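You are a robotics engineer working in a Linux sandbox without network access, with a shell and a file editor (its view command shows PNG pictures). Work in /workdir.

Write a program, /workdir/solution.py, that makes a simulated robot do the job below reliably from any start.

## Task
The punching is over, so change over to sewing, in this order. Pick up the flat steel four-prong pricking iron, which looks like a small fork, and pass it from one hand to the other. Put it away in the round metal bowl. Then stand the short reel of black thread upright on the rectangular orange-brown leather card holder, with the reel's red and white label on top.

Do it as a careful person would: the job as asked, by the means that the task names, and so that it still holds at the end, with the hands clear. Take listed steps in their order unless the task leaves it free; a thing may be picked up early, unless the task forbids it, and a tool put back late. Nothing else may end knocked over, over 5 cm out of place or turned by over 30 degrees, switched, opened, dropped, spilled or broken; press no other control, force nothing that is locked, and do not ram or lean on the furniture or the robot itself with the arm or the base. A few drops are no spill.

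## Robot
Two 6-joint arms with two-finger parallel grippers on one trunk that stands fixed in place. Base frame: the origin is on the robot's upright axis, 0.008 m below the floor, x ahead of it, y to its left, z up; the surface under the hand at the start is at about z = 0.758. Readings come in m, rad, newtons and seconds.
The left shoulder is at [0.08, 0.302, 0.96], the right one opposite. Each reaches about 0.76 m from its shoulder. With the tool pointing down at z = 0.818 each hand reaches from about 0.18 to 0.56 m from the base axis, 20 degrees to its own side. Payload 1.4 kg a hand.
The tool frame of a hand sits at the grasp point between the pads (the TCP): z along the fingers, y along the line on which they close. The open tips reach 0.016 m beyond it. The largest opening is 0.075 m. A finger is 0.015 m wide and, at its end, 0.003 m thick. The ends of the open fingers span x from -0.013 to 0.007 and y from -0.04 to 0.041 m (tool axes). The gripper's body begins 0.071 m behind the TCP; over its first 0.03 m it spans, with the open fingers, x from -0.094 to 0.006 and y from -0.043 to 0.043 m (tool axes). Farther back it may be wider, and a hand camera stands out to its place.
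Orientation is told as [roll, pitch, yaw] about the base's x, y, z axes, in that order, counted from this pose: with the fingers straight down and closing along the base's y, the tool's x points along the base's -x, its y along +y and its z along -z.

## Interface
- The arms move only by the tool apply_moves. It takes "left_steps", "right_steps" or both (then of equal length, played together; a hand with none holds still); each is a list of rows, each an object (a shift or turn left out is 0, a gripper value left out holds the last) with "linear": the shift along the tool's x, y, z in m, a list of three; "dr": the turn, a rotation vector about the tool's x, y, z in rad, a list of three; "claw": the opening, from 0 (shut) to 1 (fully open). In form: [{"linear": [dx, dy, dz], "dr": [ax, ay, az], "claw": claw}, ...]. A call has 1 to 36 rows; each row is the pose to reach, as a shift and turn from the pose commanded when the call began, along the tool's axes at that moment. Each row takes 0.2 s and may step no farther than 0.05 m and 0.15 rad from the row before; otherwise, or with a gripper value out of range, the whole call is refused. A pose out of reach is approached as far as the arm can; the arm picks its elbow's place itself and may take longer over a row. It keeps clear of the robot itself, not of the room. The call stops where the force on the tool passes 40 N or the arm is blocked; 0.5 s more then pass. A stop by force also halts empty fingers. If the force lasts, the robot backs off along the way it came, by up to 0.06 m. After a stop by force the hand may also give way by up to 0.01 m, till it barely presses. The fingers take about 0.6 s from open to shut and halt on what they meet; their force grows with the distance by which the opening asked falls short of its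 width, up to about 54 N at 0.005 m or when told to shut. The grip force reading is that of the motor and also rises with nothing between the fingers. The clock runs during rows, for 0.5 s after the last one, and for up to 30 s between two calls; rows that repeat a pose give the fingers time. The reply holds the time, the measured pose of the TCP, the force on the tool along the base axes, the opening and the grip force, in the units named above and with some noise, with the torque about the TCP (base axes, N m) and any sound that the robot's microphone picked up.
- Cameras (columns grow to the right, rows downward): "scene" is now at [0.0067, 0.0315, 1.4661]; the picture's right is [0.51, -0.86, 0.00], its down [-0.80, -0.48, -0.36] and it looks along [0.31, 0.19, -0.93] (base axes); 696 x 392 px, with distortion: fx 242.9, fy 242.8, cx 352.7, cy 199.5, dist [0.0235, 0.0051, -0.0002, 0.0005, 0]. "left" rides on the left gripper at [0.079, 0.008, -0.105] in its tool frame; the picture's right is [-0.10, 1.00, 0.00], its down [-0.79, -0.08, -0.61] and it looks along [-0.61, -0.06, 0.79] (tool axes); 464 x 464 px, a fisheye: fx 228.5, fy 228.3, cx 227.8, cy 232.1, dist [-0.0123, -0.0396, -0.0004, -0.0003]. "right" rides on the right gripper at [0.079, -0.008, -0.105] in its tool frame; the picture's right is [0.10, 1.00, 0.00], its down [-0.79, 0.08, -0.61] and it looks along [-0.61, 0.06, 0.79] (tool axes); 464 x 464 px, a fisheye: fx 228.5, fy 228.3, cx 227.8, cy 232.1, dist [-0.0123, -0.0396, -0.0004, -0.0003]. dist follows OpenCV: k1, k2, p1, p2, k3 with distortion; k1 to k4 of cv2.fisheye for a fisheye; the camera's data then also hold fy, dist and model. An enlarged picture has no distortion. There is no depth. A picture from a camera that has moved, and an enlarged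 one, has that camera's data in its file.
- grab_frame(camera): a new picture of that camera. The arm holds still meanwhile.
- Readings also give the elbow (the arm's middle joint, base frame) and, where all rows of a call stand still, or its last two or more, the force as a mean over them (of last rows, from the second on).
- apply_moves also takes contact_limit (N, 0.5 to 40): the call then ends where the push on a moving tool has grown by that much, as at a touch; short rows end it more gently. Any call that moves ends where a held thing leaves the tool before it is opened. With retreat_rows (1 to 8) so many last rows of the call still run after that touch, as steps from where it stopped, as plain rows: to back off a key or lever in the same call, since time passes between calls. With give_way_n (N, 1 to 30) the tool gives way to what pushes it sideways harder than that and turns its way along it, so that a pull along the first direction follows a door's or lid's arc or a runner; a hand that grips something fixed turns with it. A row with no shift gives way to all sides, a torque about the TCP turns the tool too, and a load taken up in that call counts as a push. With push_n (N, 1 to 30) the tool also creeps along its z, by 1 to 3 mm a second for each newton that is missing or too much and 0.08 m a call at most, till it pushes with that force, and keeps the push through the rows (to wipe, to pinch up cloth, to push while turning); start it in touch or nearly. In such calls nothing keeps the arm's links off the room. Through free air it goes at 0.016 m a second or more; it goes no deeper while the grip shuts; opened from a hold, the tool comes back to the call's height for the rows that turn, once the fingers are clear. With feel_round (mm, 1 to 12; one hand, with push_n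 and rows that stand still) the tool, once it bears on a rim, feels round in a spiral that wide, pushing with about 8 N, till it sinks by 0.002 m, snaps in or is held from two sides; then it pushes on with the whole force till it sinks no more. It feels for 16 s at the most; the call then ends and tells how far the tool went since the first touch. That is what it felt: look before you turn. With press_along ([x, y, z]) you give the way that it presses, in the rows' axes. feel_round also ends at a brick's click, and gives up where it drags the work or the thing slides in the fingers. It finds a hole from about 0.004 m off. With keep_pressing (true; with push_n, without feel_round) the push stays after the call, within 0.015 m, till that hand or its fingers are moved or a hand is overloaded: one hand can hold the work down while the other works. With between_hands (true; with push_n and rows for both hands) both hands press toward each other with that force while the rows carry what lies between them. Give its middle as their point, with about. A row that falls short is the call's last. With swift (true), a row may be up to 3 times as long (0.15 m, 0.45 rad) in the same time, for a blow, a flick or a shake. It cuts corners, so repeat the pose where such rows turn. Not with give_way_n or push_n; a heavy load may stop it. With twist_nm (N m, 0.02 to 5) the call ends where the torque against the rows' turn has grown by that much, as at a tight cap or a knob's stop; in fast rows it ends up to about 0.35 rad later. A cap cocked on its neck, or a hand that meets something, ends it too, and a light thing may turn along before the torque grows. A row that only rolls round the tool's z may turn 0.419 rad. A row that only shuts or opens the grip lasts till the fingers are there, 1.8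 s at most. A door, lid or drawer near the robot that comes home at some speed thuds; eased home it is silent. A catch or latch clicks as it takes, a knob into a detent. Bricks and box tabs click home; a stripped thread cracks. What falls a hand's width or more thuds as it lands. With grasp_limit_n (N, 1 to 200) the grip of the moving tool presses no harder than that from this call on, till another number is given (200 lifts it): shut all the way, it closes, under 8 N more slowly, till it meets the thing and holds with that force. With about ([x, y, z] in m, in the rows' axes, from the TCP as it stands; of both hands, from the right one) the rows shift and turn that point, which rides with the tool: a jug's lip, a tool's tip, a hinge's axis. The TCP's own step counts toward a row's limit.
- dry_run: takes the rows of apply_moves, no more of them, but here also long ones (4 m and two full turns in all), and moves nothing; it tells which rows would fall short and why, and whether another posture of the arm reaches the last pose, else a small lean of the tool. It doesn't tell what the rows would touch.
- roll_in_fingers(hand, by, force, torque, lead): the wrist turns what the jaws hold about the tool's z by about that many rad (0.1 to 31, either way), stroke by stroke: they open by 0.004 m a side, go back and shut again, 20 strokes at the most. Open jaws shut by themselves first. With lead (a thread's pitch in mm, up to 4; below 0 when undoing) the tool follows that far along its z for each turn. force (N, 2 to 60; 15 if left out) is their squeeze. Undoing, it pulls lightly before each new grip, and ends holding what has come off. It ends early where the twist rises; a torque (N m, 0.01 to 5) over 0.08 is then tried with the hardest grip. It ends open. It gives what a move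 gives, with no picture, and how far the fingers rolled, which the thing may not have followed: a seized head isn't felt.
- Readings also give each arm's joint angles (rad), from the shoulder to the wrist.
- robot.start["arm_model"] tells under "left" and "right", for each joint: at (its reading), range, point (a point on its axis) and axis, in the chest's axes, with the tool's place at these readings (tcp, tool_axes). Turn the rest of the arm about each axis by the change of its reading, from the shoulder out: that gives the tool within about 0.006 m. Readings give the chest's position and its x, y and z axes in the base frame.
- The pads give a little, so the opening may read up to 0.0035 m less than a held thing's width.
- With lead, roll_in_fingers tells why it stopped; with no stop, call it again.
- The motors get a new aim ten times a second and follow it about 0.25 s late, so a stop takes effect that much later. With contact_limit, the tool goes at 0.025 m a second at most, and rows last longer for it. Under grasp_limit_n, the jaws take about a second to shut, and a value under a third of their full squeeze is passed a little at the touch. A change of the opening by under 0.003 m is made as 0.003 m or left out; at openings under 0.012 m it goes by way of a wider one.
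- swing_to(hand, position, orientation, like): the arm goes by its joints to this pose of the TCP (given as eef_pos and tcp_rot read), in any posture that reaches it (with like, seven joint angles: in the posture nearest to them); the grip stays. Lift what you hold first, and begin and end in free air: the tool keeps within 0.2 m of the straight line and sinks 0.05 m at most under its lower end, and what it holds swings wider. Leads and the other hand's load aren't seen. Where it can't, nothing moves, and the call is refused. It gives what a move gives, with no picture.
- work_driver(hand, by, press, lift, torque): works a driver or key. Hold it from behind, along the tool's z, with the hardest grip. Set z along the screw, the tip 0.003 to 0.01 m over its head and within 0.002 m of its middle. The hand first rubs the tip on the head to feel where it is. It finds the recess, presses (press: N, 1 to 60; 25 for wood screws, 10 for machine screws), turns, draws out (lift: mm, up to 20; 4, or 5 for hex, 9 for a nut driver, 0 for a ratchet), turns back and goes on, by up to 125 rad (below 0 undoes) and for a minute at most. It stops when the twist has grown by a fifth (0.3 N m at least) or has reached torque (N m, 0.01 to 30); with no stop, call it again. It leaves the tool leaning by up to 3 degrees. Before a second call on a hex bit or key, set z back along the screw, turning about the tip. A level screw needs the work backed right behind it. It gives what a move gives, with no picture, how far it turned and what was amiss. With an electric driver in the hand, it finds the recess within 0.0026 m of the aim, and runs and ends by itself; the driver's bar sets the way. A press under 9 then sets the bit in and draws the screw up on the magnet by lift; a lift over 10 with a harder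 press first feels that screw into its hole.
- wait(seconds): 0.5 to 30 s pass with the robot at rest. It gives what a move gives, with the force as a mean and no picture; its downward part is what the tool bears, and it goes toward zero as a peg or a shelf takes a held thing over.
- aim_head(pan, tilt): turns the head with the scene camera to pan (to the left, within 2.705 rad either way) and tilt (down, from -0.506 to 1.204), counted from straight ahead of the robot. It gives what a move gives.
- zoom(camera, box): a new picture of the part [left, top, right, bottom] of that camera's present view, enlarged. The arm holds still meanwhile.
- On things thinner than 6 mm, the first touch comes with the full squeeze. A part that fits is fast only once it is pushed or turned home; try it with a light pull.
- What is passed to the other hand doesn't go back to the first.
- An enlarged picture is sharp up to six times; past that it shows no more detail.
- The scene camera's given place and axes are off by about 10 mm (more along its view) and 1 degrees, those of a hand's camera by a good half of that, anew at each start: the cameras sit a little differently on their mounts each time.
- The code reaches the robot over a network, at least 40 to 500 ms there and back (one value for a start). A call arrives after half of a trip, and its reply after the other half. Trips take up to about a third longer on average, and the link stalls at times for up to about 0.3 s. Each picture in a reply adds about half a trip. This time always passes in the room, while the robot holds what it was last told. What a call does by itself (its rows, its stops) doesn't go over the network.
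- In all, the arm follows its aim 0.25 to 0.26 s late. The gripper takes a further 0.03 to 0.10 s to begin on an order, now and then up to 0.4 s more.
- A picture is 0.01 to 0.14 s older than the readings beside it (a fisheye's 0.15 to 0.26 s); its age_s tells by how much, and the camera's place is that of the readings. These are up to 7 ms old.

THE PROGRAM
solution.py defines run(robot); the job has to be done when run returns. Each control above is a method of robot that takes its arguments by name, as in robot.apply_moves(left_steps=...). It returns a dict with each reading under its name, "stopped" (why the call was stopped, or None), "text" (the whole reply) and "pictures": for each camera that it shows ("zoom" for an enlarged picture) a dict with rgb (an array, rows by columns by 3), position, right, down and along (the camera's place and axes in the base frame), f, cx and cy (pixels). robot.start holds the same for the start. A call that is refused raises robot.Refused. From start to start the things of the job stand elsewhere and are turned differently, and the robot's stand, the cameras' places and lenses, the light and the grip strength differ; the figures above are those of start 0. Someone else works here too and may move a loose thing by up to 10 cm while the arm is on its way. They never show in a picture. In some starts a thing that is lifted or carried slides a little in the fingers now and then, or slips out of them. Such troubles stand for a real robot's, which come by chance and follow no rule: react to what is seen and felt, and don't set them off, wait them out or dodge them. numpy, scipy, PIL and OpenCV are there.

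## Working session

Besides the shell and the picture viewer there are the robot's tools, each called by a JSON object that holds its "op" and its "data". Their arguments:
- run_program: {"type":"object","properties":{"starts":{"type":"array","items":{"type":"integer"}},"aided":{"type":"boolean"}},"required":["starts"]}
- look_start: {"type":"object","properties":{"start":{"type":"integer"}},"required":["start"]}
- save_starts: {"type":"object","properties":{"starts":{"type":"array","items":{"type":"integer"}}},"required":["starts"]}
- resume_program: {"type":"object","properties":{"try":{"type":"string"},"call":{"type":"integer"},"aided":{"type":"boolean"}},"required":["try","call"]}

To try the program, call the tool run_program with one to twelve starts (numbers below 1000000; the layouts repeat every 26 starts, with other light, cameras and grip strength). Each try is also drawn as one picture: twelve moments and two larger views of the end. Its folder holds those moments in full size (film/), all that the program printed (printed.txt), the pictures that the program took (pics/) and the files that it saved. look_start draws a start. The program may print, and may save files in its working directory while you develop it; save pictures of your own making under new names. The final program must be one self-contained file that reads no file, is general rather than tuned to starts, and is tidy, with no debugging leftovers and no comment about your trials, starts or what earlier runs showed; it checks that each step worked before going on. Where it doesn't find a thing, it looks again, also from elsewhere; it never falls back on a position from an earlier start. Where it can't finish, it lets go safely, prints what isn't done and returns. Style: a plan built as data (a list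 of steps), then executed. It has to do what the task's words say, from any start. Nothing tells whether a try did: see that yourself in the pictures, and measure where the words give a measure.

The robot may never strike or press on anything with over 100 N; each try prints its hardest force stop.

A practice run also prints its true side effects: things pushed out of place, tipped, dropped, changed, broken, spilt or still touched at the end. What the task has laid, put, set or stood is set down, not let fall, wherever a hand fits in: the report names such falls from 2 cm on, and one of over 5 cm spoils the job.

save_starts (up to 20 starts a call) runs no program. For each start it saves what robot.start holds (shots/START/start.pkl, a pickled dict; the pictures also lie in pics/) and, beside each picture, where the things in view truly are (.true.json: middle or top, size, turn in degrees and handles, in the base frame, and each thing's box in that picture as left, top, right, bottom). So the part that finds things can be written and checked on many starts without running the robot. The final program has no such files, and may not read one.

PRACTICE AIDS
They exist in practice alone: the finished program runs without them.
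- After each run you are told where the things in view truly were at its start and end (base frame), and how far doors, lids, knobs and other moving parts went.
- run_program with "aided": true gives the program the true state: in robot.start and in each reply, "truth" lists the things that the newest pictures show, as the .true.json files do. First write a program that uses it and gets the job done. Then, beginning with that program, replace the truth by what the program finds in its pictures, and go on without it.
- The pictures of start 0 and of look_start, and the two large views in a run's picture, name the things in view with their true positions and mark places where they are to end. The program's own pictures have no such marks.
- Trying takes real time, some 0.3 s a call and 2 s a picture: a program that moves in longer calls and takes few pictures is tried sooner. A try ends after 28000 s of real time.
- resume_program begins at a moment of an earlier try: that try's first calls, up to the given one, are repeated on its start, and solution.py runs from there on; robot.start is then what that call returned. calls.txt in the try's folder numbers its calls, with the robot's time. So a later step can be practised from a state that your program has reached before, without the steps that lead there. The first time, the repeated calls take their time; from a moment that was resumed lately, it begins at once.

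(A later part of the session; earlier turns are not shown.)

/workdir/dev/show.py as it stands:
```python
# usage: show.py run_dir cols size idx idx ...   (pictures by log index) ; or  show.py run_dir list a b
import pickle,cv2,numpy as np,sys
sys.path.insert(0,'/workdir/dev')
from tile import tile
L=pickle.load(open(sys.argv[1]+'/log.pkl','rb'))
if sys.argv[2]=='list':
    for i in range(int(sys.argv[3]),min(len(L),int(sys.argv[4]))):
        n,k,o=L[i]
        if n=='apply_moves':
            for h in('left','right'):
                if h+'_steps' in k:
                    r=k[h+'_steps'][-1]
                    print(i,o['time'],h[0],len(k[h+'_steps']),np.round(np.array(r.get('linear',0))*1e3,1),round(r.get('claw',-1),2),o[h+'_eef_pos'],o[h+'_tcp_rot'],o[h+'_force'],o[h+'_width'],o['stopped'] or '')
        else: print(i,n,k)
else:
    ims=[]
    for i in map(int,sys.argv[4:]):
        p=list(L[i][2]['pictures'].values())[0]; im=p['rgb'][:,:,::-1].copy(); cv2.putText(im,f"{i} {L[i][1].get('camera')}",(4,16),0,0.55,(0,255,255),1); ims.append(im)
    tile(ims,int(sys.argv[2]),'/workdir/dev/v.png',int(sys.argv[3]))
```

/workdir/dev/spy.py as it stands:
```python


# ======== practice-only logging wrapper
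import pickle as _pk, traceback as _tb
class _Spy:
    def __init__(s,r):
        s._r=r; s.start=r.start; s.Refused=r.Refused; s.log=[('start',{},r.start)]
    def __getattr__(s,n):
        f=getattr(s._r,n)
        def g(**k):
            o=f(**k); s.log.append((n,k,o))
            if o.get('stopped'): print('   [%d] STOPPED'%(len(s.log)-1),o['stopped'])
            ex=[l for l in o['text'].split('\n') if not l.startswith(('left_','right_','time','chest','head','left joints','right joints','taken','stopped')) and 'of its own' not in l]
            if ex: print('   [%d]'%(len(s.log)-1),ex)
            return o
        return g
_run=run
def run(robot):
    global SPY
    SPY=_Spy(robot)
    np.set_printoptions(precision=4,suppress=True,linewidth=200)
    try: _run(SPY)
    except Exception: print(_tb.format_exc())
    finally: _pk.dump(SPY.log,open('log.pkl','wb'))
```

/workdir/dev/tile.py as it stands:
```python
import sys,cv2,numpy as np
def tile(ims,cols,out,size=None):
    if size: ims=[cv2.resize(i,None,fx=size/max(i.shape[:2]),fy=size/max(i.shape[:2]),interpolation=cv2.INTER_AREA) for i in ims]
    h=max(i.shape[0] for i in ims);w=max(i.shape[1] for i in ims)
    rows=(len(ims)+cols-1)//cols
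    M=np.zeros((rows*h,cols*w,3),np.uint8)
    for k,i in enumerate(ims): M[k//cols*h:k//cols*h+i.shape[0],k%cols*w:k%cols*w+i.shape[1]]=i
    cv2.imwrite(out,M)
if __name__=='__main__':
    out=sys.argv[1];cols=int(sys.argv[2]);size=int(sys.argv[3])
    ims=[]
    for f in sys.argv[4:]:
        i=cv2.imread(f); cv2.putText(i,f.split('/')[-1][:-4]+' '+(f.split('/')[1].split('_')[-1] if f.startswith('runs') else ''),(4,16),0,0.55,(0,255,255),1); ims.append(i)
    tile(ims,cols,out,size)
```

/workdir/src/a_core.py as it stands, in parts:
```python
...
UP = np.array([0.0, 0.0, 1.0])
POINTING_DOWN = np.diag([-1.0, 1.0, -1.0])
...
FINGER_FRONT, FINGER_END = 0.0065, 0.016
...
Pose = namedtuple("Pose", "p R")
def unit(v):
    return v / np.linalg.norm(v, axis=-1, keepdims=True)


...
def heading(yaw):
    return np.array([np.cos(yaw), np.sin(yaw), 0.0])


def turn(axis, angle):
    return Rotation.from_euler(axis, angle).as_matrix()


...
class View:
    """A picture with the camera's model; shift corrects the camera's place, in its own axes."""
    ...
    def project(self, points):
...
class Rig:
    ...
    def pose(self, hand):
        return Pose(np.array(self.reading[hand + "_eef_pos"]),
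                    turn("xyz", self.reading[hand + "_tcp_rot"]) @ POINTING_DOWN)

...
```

{"op": "run_program", "data": {"starts": [1], "aided": true}}

```text
start 1: the program ran to its end; ended at 157 s after 103 calls; force stops 0; side effects: pricking iron was dragged, not carried; picture: runs/007_start1/film.png
truly, at the start (base frame, m): four-prong pricking iron middle [0.319, -0.18, 0.749], turned 154.0 degrees; metal bowl top [0.443, 0.134, 0.748], turned -4.0 degrees; thread reel middle [0.357, -0.011, 0.761], turned -175.0 degrees; leather card holder middle [0.591, -0.065, 0.748], turned -100.0 degrees; metal bowl middle [0.443, 0.134, 0.767], turned -4.0 degrees
truly, at the end (base frame, m): four-prong pricking iron middle [0.331, -0.128, 0.749], turned 156.0 degrees; metal bowl top [0.443, 0.134, 0.748], turned -4.0 degrees; thread reel middle [0.603, -0.066, 0.764], turned 163.0 degrees; leather card holder middle [0.591, -0.065, 0.748], turned -100.0 degrees; metal bowl middle [0.443, 0.134, 0.767], turned -4.0 degrees; double-sided tape roll middle [0.605, 0.486, 0.755], turned -83.0 degrees
t left tcp [0.3691 0.001  0.839 ] w 0.0 45.4 F [-3.1, 1.0, 1.4] iron [0.331, -0.128, 0.749] 156.0 0 local [ 0.101  -0.0142  0.1257]
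44 shut right tcp [ 0.4112 -0.0081  0.8468] w 0.0 45.4 F [-2.7, -1.9, 0.5] iron [0.331, -0.128, 0.749] 156.0 0 local [ 0.0808 -0.1544 -0.0022]
46 open left tcp [0.3691 0.001  0.839 ] w 0.0 44.6 F [-1.5, 1.5, 1.4] iron [0.331, -0.128, 0.749] 156.0 0 local [ 0.101  -0.0142  0.1257]
49 away left tcp [0.3691 0.001  0.839 ] w 0.0 45.2 F [-2.9, 2.0, 1.2] iron [0.331, -0.128, 0.749] 156.0 0 local [ 0.101  -0.0142  0.1257]
slack 0.976794365401666
53 over bowl left tcp [0.4267 0.1411 0.8381] w 0.0 45.1 F [-4.6, 1.2, 1.3] iron [0.331, -0.128, 0.749] 156.0 0 local [-0.0015 -0.2851  0.0908]
57 in bowl left tcp [0.4252 0.1431 0.7903] w 0.0 45.0 F [-0.3, -0.5, 1.7] iron [0.331, -0.128, 0.749] 156.0 0 local [-0.0125 -0.2861  0.0455]
59 released left tcp [0.4245 0.1431 0.7879] w 0.025 0.0 F [0.7, -0.9, 0.4] iron [0.331, -0.128, 0.749] 156.0 0 local [-0.014  -0.2859  0.0426]
63 up left tcp [0.4277 0.1411 0.8648] w 0.0749 0.0 F [0.9, 0.5, -1.7] iron [0.331, -0.128, 0.749] 156.0 0 local [ 0.0077 -0.2854  0.1168]
right lean 25.0 1.078891766300338 0.20229929911851086
67 hover right tcp [ 0.3557 -0.019   0.8536] w 0.0749 0.0 F [-2.6, -2.8, 0.5] reel [0.357, -0.011, 0.761] -175.0 0 local [0.033  0.0059 0.0867]
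73 low right tcp [ 0.3543 -0.0132  0.8056] w 0.0749 0.0 F [-2.3, -1.3, 1.0] reel [0.357, -0.011, 0.761] -175.0 0 local [ 0.0154 -0.0003  0.042 ]
76 at right tcp [ 0.3545 -0.0117  0.7731] w 0.0749 0.0 F [-0.7, -0.4, 1.9] reel [0.357, -0.011, 0.761] -175.0 0 local [ 0.003  -0.0013  0.0119]
78 shut right tcp [ 0.3537 -0.012   0.7708] w 0.032 20.3 F [-1.2, 0.1, 1.6] reel [0.362, -0.016, 0.762] -176.0 0 local [ 0.0008 -0.0087  0.0093]
82 lifted right tcp [ 0.3561 -0.013   0.834 ] w 0.032 20.1 F [1.0, 0.6, -1.3] reel [0.363, -0.015, 0.824] -176.0 0 local [ 0.001  -0.0062  0.0106]
85 over right tcp [ 0.5892 -0.0643  0.8351] w 0.032 20.4 F [1.9, 1.6, 1.2] reel [0.596, -0.065, 0.826] 164.0 0 local [-0.0015 -0.0035  0.0107]
89 low right tcp [ 0.5905 -0.067   0.7898] w 0.032 20.5 F [5.0, 2.0, -0.2] reel [0.598, -0.068, 0.781] 163.0 0 local [-0.0022 -0.0039  0.0107]
True
94 touch right tcp [ 0.5959 -0.0642  0.7716] w 0.032 20.7 F [3.1, 2.3, 5.8] reel [0.603, -0.066, 0.764] 163.0 0 local [-0.0018 -0.0045  0.0094]
96 open right tcp [ 0.5956 -0.0637  0.7741] w 0.0597 0.1 F [-7.1, -3.0, 0.6] reel [0.603, -0.066, 0.764] 163.0 0 local [-0.0007 -0.0051  0.0116]
```

```bash
cd /workdir; head -9 runs/007_start1/printed.txt; python3 dev/show.py runs/007_start1 list 14 27; rm dev/v.png; python3 dev/show.py runs/007_start1 3 464 $(grep -E "touch right|shut right|lifted right" runs/007_start1/printed.txt | head -3 | cut -d' ' -f1)
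```

```text
yaw -0.4537856055185256 lean 0.0
9 hover right tcp [ 0.3403 -0.1969  0.8447] w 0.0749 0.0 F [-3.1, -0.6, 0.8] iron [0.319, -0.18, 0.749] 154.0 0 local [0.0263 0.0063 0.0957]
15 low right tcp [ 0.3423 -0.1929  0.7758] w 0.0402 0.2 F [-3.0, -1.3, 1.0] iron [0.331, -0.128, 0.749] 156.0 0 local [0.0386 0.0533 0.0268]
True
20 touch right tcp [ 0.3459 -0.1917  0.7613] w 0.0398 0.0 F [-0.2, -0.1, 6.5] iron [0.331, -0.128, 0.749] 156.0 0 local [0.0414 0.0506 0.0124]
22 shut right tcp [ 0.3466 -0.1913  0.7609] w 0.0 45.6 F [-1.3, -0.1, 4.0] iron [0.331, -0.128, 0.749] 156.0 0 local [0.0418 0.05   0.0123]
25 lifted right tcp [ 0.3435 -0.1932  0.8316] w 0.0 45.4 F [-1.2, -0.9, -2.3] iron [0.331, -0.128, 0.749] 156.0 0 local [0.0397 0.0535 0.0824]
slack 0.9143146461058209 0.6781172171339467 [ 0.4226 -0.6943 -0.5826] [ 0.      0.6428 -0.766 ]
31 offer right tcp [ 0.4113 -0.0082  0.8467] w 0.0 45.1 F [-5.5, -1.9, 1.3] iron [0.331, -0.128, 0.749] 156.0 0 local [ 0.0809 -0.1543 -0.0022]
14 23.2 r 2 [-2.   0.7 -0. ] -1 [0.3423, -0.1929, 0.7758] [-0.002, 0.004, -0.456] [-3.0, -1.3, 1.0] 0.0402 
15 grab_frame {'camera': 'right'}
16 25.6 r 6 0.0 -1 [0.3444, -0.1922, 0.7677] [0.0, 0.0, -0.457] [-1.6, -0.4, 2.1] 0.0402 
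17 27.5 r 6 0.0 -1 [0.3459, -0.192, 0.7614] [0.002, -0.002, -0.457] [-0.7, -0.3, 4.6] 0.0402 
18 29.6 r 6 0.0 -1 [0.3459, -0.1918, 0.7612] [0.004, -0.002, -0.455] [-1.1, 0.0, 5.2] 0.0398 
19 31.5 r 6 0.0 -1 [0.3459, -0.1917, 0.7613] [0.004, -0.002, -0.455] [-0.2, -0.1, 6.5] 0.0398 
20 grab_frame {'camera': 'right'}
21 33.5 r 3 0.0 0.0 [0.3466, -0.1913, 0.7609] [0.009, -0.002, -0.453] [-1.3, -0.1, 4.0] 0.0 
22 grab_frame {'camera': 'right'}
23 37.4 r 14 [  2.1  -1.3 -71.8] -1 [0.3384, -0.1935, 0.8206] [-0.018, 0.019, -0.457] [0.9, -0.3, -2.1] 0.0 
24 39.4 r 6 [ -3.9   3.4 -12.2] -1 [0.3435, -0.1932, 0.8316] [-0.007, 0.005, -0.459] [-1.2, -0.9, -2.3] 0.0 
25 grab_frame {'camera': 'right'}
26 41.4 l 3 0.0 0.48 [0.2695, 0.42, 0.978] [0.0, 0.002, -0.007] [-1.7, -1.0, -0.7] 0.0359 
```

View /workdir/dev/v.png

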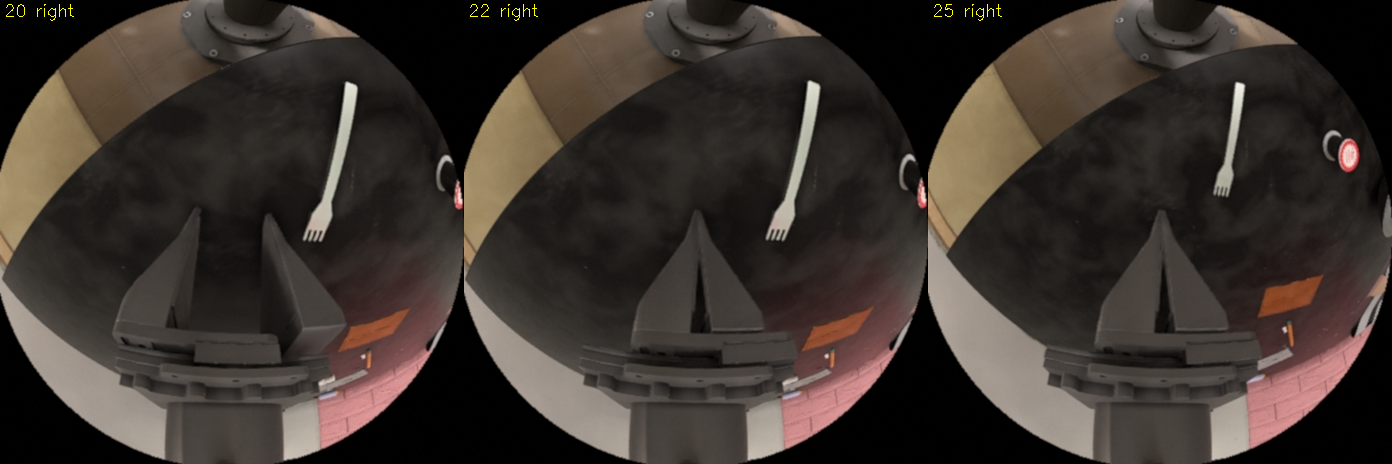

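```bash
cd /workdir; python3 dev/show.py runs/007_start1 list 10 14
cat > dev/x.py <<'E'
import pickle,cv2,json,sys,numpy as np
exec(open('src/a_core.py').read())
sys.path.insert(0,'dev')
from tile import tile
def top(v,c,half,step):
    t=np.arange(-half,half,step); X,Y=np.meshgrid(t,t)
    px=v.project(c+np.stack([-Y,-X,0*X],-1)).astype(np.float32)
    return cv2.remap(v.rgb,px[...,0],px[...,1],cv2.INTER_LINEAR)[:,:,::-1]
ims=[]
for s in range(40):
    d=pickle.load(open(f'shots/{s}/start.pkl','rb')); th={}
    for c in ['scene','left','right']:
        for t in json.load(open(f'shots/{s}/pics/000_{c}.true.json'))['things']:
            if 'centre' in t: th[t['name'].split()[-1]]=t
    c=np.array(th['bowl']['centre']); c[2]+=0.02
    ims.append(top(View(d['pictures']['left']),c,0.09,0.0013))
tile(ims,10,'dev/v.png')
L=pickle.load(open('runs/007_start1/log.pkl','rb'))
v=View(L[20][2]['pictures']['right']); a=heading(np.radians(156)); b=np.cross(UP,a)
X,Y=np.meshgrid(np.arange(-0.0695,0.0695,0.0001),np.arange(-0.014,0.014,0.0001))
px=v.project(np.array([0.331,-0.128,0.7505])+X[...,None]*a+Y[...,None]*b).astype(np.float32)
im=cv2.remap(v.rgb,px[...,0],px[...,1],cv2.INTER_CUBIC)[:,:,::-1]
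w=(im[...,1]>110).sum(0); i=np.nonzero(w)[0]; print(i[0],i[-1],w[i[0]:i[-1]:25])
M=cv2.imread('dev/v.png'); cv2.imwrite('dev/v.png',np.vstack([M,im[:,:M.shape[1]]]))
E
python3 dev/x.py
```

```text
10 16.2 r 3 0.0 0.53 [0.3405, -0.197, 0.8439] [-0.007, 0.005, -0.454] [-3.4, -1.3, 0.5] 0.0402 
11 18.8 r 9 [-1.   6.2 49.6] -1 [0.3501, -0.1906, 0.7964] [0.007, -0.011, -0.452] [0.5, -0.9, 2.3] 0.0402 
12 20.5 r 5 [ 5.3 -4.2 13.9] -1 [0.3429, -0.1912, 0.7815] [0.003, -0.002, -0.452] [0.0, 0.3, 1.4] 0.0402 
13 22.0 r 3 [-1.1 -0.4  3.8] -1 [0.3416, -0.1918, 0.7758] [-0.004, 0.004, -0.454] [1.5, 0.0, -0.2] 0.0402 
172 1240 [  4  94  93  91 148 146 143 141 142 139 121 102  82  70  73  73  72  74
  75  74  73  74  75  75  74  76  75  75  77  77  76  78  79  78  79  80
  81  81  81  84  82  85  83]
```

View /workdir/dev/v.png

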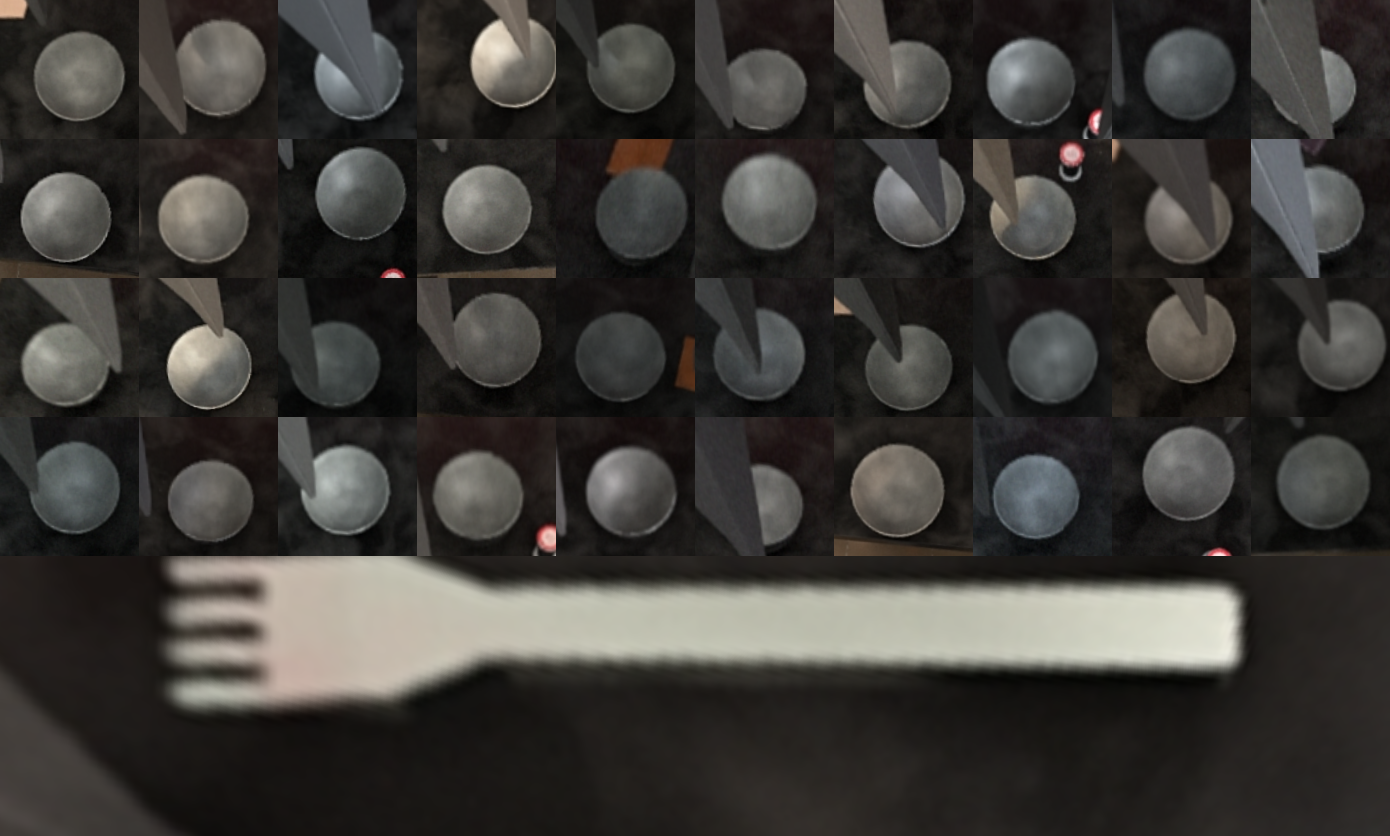

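```bash
cd /workdir; cat > src/b_see.py <<'E'


# ---------------------------------------------------------------- seeing the things

IRON_LENGTH, IRON_THICKNESS = 0.105, 0.0045
IRON_OUTLINE = ([0.0, 0.074, 0.083, IRON_LENGTH], [0.008, 0.0075, 0.014, 0.014])  # width along it, from the butt
BOWL_RADIUS, BOWL_HEIGHT = 0.0568, 0.041
REEL_RADIUS, REEL_HEIGHT, LABEL_RADIUS = 0.017, 0.030, 0.0165
HOLDER_HALF, HOLDER_HEIGHT = np.array([0.0525, 0.038]), 0.003

# point: the middle of the thing's top. axis: the iron's way from butt to prongs, the holder's long side.
Sighting = namedtuple("Sighting", "point axis score")


def hand_parts(opening):
    """Points on the two fingers, the gripper's body and its camera, in the tool's frame."""
    parts = [np.array([[x, side * (opening / 2 + y), FINGER_END - back]
                       for back in np.linspace(0.0, 0.08, 9)
                       for x in (FINGER_FRONT, -0.003 - back)
                       for y in (0.0, 0.003 + 0.35 * back)]) for side in (-1, 1)]
    body = itertools.product(np.linspace(-0.094, 0.006, 5), np.linspace(-0.05, 0.05, 5), (-0.066, -0.1, -0.15))
    camera = itertools.product((0.06, 0.079, 0.098), (-0.024, 0.0, 0.024), (-0.086, -0.105, -0.124))
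    return parts + [np.array(list(body)), np.array(list(camera))]


def blank_out(view, points, margin=0.02):
    """Mark what a convex body hides in a view; the margin is an angle."""
    hull = cv2.convexHull(np.round(view.project(points)).astype(np.int32))
    cv2.fillConvexPoly(view.clear, hull, 0)
    cv2.polylines(view.clear, [hull], True, 0, max(1, int(2 * margin * view.focal[0])))


class Chart:
    """A view redrawn square-on to a plane, so that what lies in the plane has its true shape and size."""

    def __init__(self, view, centre, half, step, axes=np.eye(3)):
        self.view, self.step, self.axes = view, step, axes
        half = np.broadcast_to(half, 2)
        self.corner = centre - axes[:, :2] @ half
        cells = np.stack(np.meshgrid(*(np.arange(int(2 * h / step)) for h in half)), axis=-1)
        pixels = view.project(self.world(cells)).astype(np.float32)
        self.rgb = cv2.remap(view.rgb, pixels, None, cv2.INTER_LINEAR,
                             borderMode=cv2.BORDER_REPLICATE).astype(np.float32)
        self.clear = cv2.remap(view.clear, pixels, None, cv2.INTER_NEAREST)

    def world(self, cells):
        return self.corner + (np.asarray(cells) * self.step) @ self.axes[:, :2].T

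    def disc(self, width):
        return cv2.getStructuringElement(cv2.MORPH_ELLIPSE, (int(width / self.step) | 1,) * 2)

    def in_sight(self, cells):
        """Which of these cells lie well away from all that is hidden."""
        inner = cv2.erode(self.clear, np.ones((5, 5), np.uint8), borderValue=0)
        return sample(inner, cells) > 0.5

    def outlines(self, strength, levels, smallest):
        """Outlines of the patches in which strength passes each level."""
        for level in levels:
            mask = (strength > level).astype(np.uint8) & self.clear
            for outline in cv2.findContours(mask, cv2.RETR_EXTERNAL, cv2.CHAIN_APPROX_NONE)[0]:
                if len(outline) > 8 and max(cv2.boundingRect(outline)[2:]) * self.step > smallest:
                    yield outline[:, 0].astype(np.float32)


def sample(image, cells):
    cells = np.asarray(cells, np.float32)
    values = cv2.remap(image.astype(np.float32), cells.reshape(-1, cells.shape[-2], 2), None, cv2.INTER_LINEAR,
                       borderMode=cv2.BORDER_REPLICATE)
    return values.reshape(cells.shape[:-1] + image.shape[2:])


def blurred(image, sigma):
    return cv2.GaussianBlur(image, (0, 0), sigma)


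def extent(outline):
    """Middle, long direction, length and width of the tightest box round an outline."""
    middle, (a, b), angle = cv2.minAreaRect(outline)
    return np.array(middle), heading(np.radians(angle if a > b else angle + 90))[:2], max(a, b) + 1, min(a, b) + 1


def falling_edges(chart, strength, cells, outward, span):
    """Near each cell, where strength falls most steeply along its outward direction: places and drops."""
    offsets = np.arange(-span / chart.step, span / chart.step, 0.25)
    lines = cells[:, None] + offsets[None, :, None] * outward[:, None]
    drops = sample(strength, lines - outward[:, None]) - sample(strength, lines + outward[:, None])
    best = np.abs(offsets - offsets[drops.argmax(axis=1), None]) < 3
    weights = best * np.maximum(drops - 0.5 * drops.max(axis=1, keepdims=True), 1e-9)
    return cells + outward * ((weights @ offsets) / weights.sum(axis=1))[:, None], drops.max(axis=1)


def fit_shape(chart, edge, outside, middle, yaw=0.0):
    """Place a nearly level shape of known size so that its edge is seen at these cells.

    outside gives the distance of points beyond the shape's edge. The score is the share of cells that agree.
    """
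    eye = chart.view.origin
    rays = unit(chart.world(edge) - eye)
    guess = chart.world(middle)

    def misses(x):
        axes = turn("zyx", x[3:])
        hits = eye + rays * (((x[:3] - eye) @ axes[:, 2]) / (rays @ axes[:, 2]))[:, None]
        return outside((hits - x[:3]) @ axes[:, :2])

    def residuals(x):
        softened = 0.0015 * np.arcsinh(misses(x) / 0.0015)
        return np.concatenate([softened / (0.00015 * np.sqrt(len(rays))), x[4:] / 0.06, [(x[2] - guess[2]) / 0.02]])

    x = least_squares(residuals, [*guess, yaw, 0.0, 0.0], x_scale=[0.01] * 3 + [0.1] * 3).x
    return Sighting(x[:3], heading(x[3]), np.mean(np.abs(misses(x)) < 0.002))


def ring(count):
    angles = np.linspace(0, 2 * np.pi, count, endpoint=False)
    return np.column_stack([np.cos(angles), np.sin(angles)])


def best_of(sightings, least):
    return max((s for s in sightings if s.score >= least), key=lambda s: s.score, default=None)


def steel_bars(chart):
    """Thin, pale, straight patches: their two end cells, and the picture of how they stand out."""
    pale = blurred(chart.rgb.min(axis=2), 0.6)
    relief = cv2.morphologyEx(pale, cv2.MORPH_TOPHAT, chart.disc(0.021))
    for outline in chart.outlines(relief, (14, 22, 34, 50, 75, 110), 0.02):
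        middle, _, length, width = extent(outline)
        if width * chart.step < 0.026 and length > 3 * width:
            along = cv2.fitLine(outline, cv2.DIST_L2, 0, 0.01, 0.01)[:2, 0]
            middle = outline.mean(axis=0)
            places = (outline - middle) @ along
            yield middle + np.outer([places.min() - 0.5, places.max() + 0.5], along), relief


def iron_likeness(chart, relief, butt, prongs):
    """Correlation of the picture with the iron's outline laid between two cells."""
    along, across = np.meshgrid(np.arange(-0.012, IRON_LENGTH + 0.012, 0.001), np.arange(-0.014, 0.0145, 0.001))
    way = (prongs - butt) / IRON_LENGTH
    cells = butt + along[..., None] * way + across[..., None] * np.array([-way[1], way[0]])
    inside = np.clip((np.interp(along, *IRON_OUTLINE, left=-1, right=-1) / 2 - np.abs(across)) / 0.001 + 0.5, 0, 1)
    inside *= np.where(along > IRON_LENGTH - 0.009, 0.65, 1.0)
    seen = sample(chart.clear, cells) > 0.5
    if seen.mean() < 0.35:
        return 0.0
    return np.corrcoef(blurred(inside, 0.8)[seen], np.sqrt(sample(relief, cells)[seen] + 10))[0, 1]


def find_iron(view, near, half, axes=np.eye(3), by_size=True):
    """The iron, lying in a plane through near; by_size takes its distance from its length, if both ends show."""
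    chart = Chart(view, near, half, 0.001, axes)
    sightings = []
    for ends, relief in steel_bars(chart):
        along = unit(ends[1] - ends[0])
        scale = IRON_LENGTH / (np.linalg.norm(ends[1] - ends[0]) * chart.step)
        shown = chart.in_sight(ends)
        if not shown.any() or not 0.8 < scale < (1.25 if shown.all() else 2.6):
            continue
        if not shown.all():
            whole = along * IRON_LENGTH / chart.step
            ends = np.array([ends[0], ends[0] + whole] if shown[0] else [ends[1] - whole, ends[1]])
        point = chart.world(ends.mean(axis=0))
        if shown.all() and by_size:
            point = view.origin + scale * (point - view.origin)
        for butt, prongs in (ends, ends[::-1]):
            sightings.append(Sighting(point, unit(chart.world(prongs) - chart.world(butt)),
                                      iron_likeness(chart, relief, butt, prongs) - 0.06 * (not shown.all())))
    return best_of(sightings, 0.75)


def find_bowl(view, near, half):
    """The bowl's rim: a grey disc that is lighter than the table round it."""
    chart = Chart(view, near, half, 0.002)
    light = np.log(blurred(chart.rgb.min(axis=2), 0.8) + 12)
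    slope = np.stack(np.gradient(light)[::-1], axis=-1)
    slope *= chart.clear[..., None] / (np.linalg.norm(slope, axis=-1, keepdims=True) + 0.04)
    grid = np.stack(np.meshgrid(*[np.arange(-40.0, 41.0)] * 2), axis=-1)
    distance = np.maximum(np.linalg.norm(grid, axis=-1), 1.0)
    radii = BOWL_RADIUS / chart.step * np.linspace(0.84, 1.16, 9)
    votes = []
    for radius in radii:
        band = np.exp(-0.5 * (distance - radius) ** 2)
        votes.append(sum(cv2.filter2D(slope[..., k], -1, -grid[..., k] / distance * band / band.sum(),
                                      borderType=cv2.BORDER_CONSTANT) for k in (0, 1)))
    peak, size = np.max(votes, axis=0), radii[np.argmax(votes, axis=0)]
    sightings, outward = [], ring(120)
    for row, column in np.argwhere((peak > 0.2) & (peak == cv2.dilate(peak, np.ones((21, 21))))):
        close = Chart(view, chart.world([column, row]), 0.085, 0.0007)
        middle, radius = np.full(2, 0.085 / close.step), size[row, column] * chart.step / close.step
        inner, outer = (np.median(sample(close.rgb, middle + k * radius * outward), axis=0) for k in (0.8, 1.15))
        if inner.min() < 0.6 * inner.max() or inner.mean() < 1.1 * outer.mean():
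            continue
        light = np.log(blurred(close.rgb.min(axis=2), 1.0) + 40)
        edge, _ = falling_edges(close, light, middle + radius * outward, outward, 0.006)
        edge = edge[close.in_sight(edge)]
        if len(edge) > 60:
            fit = fit_shape(close, edge, lambda p: np.linalg.norm(p, axis=1) - BOWL_RADIUS, middle)
            sightings.append(fit._replace(score=fit.score * peak[row, column] * len(outward) / len(edge)))
    return best_of(sightings, 0.25)


def redness(rgb):
    red, green, blue = np.moveaxis(rgb, -1, 0)
    return (red - green - 1.5 * np.maximum(green - blue, 0)) / (red + 40)


def find_reel(view, near, half):
    """The label on top of the reel: a red ring with a white middle."""
    chart = Chart(view, near, half, 0.0004 if np.max(half) < 0.08 else 0.001)
    red = blurred(redness(chart.rgb), 0.0006 / chart.step)
    sightings, outward = [], ring(72)
    for outline in chart.outlines(red, (0.15, 0.25, 0.38), 0.022):
        middle, _, length, width = extent(outline)
        if not (0.024 < width * chart.step and length * chart.step < 0.047):
            continue
        radius = (length + width) / 4
        core, band = (middle + k * radius * outward for k in (0.45, 0.85))
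        whiter = np.median(sample(chart.rgb[..., 1], core)) / (np.median(sample(chart.rgb[..., 1], band)) + 1)
        edge, drops = falling_edges(chart, red, middle + radius * outward, outward, 0.004)
        edge = edge[chart.in_sight(edge) & (drops > 0.3 * np.median(drops))]
        if whiter > 1.12 and len(edge) > 36:
            sightings.append(fit_shape(chart, edge, lambda p: np.linalg.norm(p, axis=1) - LABEL_RADIUS, middle))
    return best_of(sightings, 0.8)


def find_holder(view, near, half):
    """The card holder: an orange-brown rectangle, of which a part may be hidden."""
    chart = Chart(view, near, half, 0.001)
    red, green, blue = np.moveaxis(blurred(chart.rgb, 1.0), -1, 0)
    orange = np.minimum(red - green, 2.5 * (green - blue)) / (red + 30)
    orange = cv2.morphologyEx(orange, cv2.MORPH_CLOSE, chart.disc(0.005))
    orange = cv2.morphologyEx(orange, cv2.MORPH_OPEN, chart.disc(0.011))
    sightings = []
    for outline in chart.outlines(orange, (0.16, 0.24, 0.32), 0.05):
        middle, along, length, width = extent(outline)
        covered = cv2.contourArea(outline) * chart.step ** 2 / (4 * HOLDER_HALF.prod())
        if not 0.3 < covered < 1.7 or width * chart.step < 0.035 or length * chart.step > 0.17:
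            continue
        edge = outline[chart.in_sight(outline)][::3]
        if len(edge) < 40:
            continue
        for quarter in (0.0, np.pi / 2):
            sightings.append(fit_shape(chart, edge, lambda p: (np.abs(p) - HOLDER_HALF).max(axis=1), middle,
                                       np.arctan2(along[1], along[0]) + quarter))
    return best_of(sightings, 0.6)


def find_camera_shift(view, pose, opening):
    """How far a hand's camera sits from its told place, from its fingertips seen against something light."""
    grey = blurred(view.rgb.max(axis=2), 1.0)
    dark = (grey < cv2.threshold(grey, 0, 255, cv2.THRESH_OTSU)[0]).astype(np.uint8)
    count, labels, stats, _ = cv2.connectedComponentsWithStats(cv2.morphologyEx(dark, cv2.MORPH_OPEN, np.ones((4, 4))))
    rising = [k for k in range(1, count) if (labels[-1] == k).any()]
    fingers = sorted(sorted(rising, key=lambda k: -stats[k, cv2.CC_STAT_AREA])[:2],
                     key=lambda k: stats[k, cv2.CC_STAT_LEFT])
    if len(fingers) < 2:
        return None
    across, targets = [], []
    for finger, side in zip(fingers, (-1, 1)):
        rows, columns = np.nonzero(labels == finger)
        ray = view.rays([columns[rows <= rows.min() + 2].mean() - 1, rows.min() - 1.5])[0]
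        tip = pose.p + pose.R @ [FINGER_FRONT - 0.0005, side * (opening / 2 + 0.001), FINGER_END - 0.0003]
        across.append(np.eye(3) - np.outer(ray, ray))
        targets.append(across[-1] @ (tip - view.origin))
    shift, misfit = np.linalg.lstsq(np.vstack(across), np.concatenate(targets), rcond=None)[:2]
    return view.axes.T @ shift if np.linalg.norm(shift) < 0.025 and misfit.sum() < 0.002 ** 2 else None
E
cat > dev/lib.py <<'E'
import pickle,cv2,json,sys,glob,time,numpy as np
sys.path.insert(0,'/workdir/dev')
from tile import tile
for f in sorted(glob.glob('/workdir/src/*.py')): exec(compile(open(f).read(),f,'exec'))
np.set_printoptions(precision=1,suppress=True,linewidth=220)
def things(t):
    t=t['things'] if isinstance(t,dict) else t
    N={'four-prong pricking iron':'iron','thread reel':'reel','metal bowl':'bowl','leather card holder':'holder'}
    return {N[x['name']]:x for x in t if 'centre' in x and x['name'] in N}
def shot(s):
    d=pickle.load(open(f'/workdir/shots/{s}/start.pkl','rb')); th={}
    for c in ['scene','left','right']: th.update(things(json.load(open(f'/workdir/shots/{s}/pics/000_{c}.true.json'))))
    return d,th
def top(x): return np.array([*x['centre'][:2],x['foot_top_z'][1]])
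def pose_of(o,h): return Pose(np.array(o[h+'_eef_pos']),turn('xyz',o[h+'_tcp_rot'])@POINTING_DOWN)
def load(d): return pickle.load(open(d+'/log.pkl','rb'))
E
cat > dev/x.py <<'E'
exec(open('dev/lib.py').read())
for s in (1,2,3,4):
    L=load(f'runs/004_start{s}')
    for i,j,h in ((8,6,'left'),(13,11,'left'),(10,6,'right'),(15,11,'right')):
        v=View(L[i][2]['pictures']['zoom']); v.rgb=v.rgb[:290]
        r=find_camera_shift(v,pose_of(L[j][2],h),L[j][2][h+'_width'])
        print(s,h,None if r is None else (r*1e3),end=' | ')
    print()
    v=View(L[4][2]['pictures']['zoom']); th=things(L[3][2]['truth'])
    for n,f,hh in (('iron',find_iron,.004),('bowl',find_bowl,.041),('reel',find_reel,.03),('holder',find_holder,.003)):
        t=time.time(); r=f(v,np.array([0.47,0.03,0.755+hh]),(0.29,0.48))
        print('   ',n,None if r is None else ((r.point-top(th[n]))*1e3,round(r.score,2),round(np.degrees(np.arctan2(r.axis[1],r.axis[0])))),th[n]['yaw'],round(time.time()-t,2))
E
python3 dev/x.py | sed 's/np.float64//; s/array//'
```

```text
1 left [-4.4 -0.2 15.7] | 1 left [-3.9 -0.7 19.9] | 1 right [-2.5 -2.9  6.7] | 1 right [-2.4 -3.5 12.4] | 
    iron (([-8.2,  1. , -0.4]), (0.98), -26) 154.0 0.15
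    bowl (([-18.9,  -3. ,  21.9]), (0.81), 32) -4.0 0.68
    reel (([-21.6,   2.9,  37.6]), (0.96), -152) -175.0 0.06
    holder (([-30.9,   3.8,  30.2]), (1.0), 80) -100.0 0.08
2 left [0.3 5.9 1.1] | 2 left [0.7 5.4 6.6] | 2 right None | 2 right [4.8 1.9 9.1] | 
    iron (([6. , 1.8, 9.9]), (0.98), 72) -108.0 0.13
    bowl (([ 3.8, -6.3, 20.1]), (0.78), -155) 148.0 0.88
    reel (([-0.6, -1.4, 33.6]), (0.97), 90) 34.0 0.05
    holder (([ 0.4,  0.8, 22.4]), (1.0), 153) 153.0 0.08
3 left [ 4.6 -4.7 -1.1] | 3 left [ 4.1 -4.8  3.1] | 3 right None | 3 right [ 2.  -0.8  6.6] | 
    iron (([-18.6,  -6.2,  17.5]), (0.98), 26) -154.0 0.12
    bowl (([-20.4, -15.4,  25.5]), (0.81), 72) -39.0 0.99
    reel None -61.0 0.05
    holder (([-46.2,  -7.9,  47.6]), (0.99), 16) 17.0 0.08
4 left [-2.6 -1.8 -4.6] | 4 left [-2.6 -2.4  0.7] | 4 right [1.7 0.7 0.3] | 4 right [1.9 0.5 4.9] | 
    iron (([-15.8,  -9.1,  -3.1]), (0.98), -104) 77.0 0.1
    bowl (([-17.4, -13.1,  10.9]), (0.79), 136) -97.0 0.67
    reel (([-12.3,  -7.4,   8.9]), (0.97), -144) 66.0 0.06
    holder (([-35.4, -12.1,  31.4]), (1.0), 140) 142.0 0.08
```

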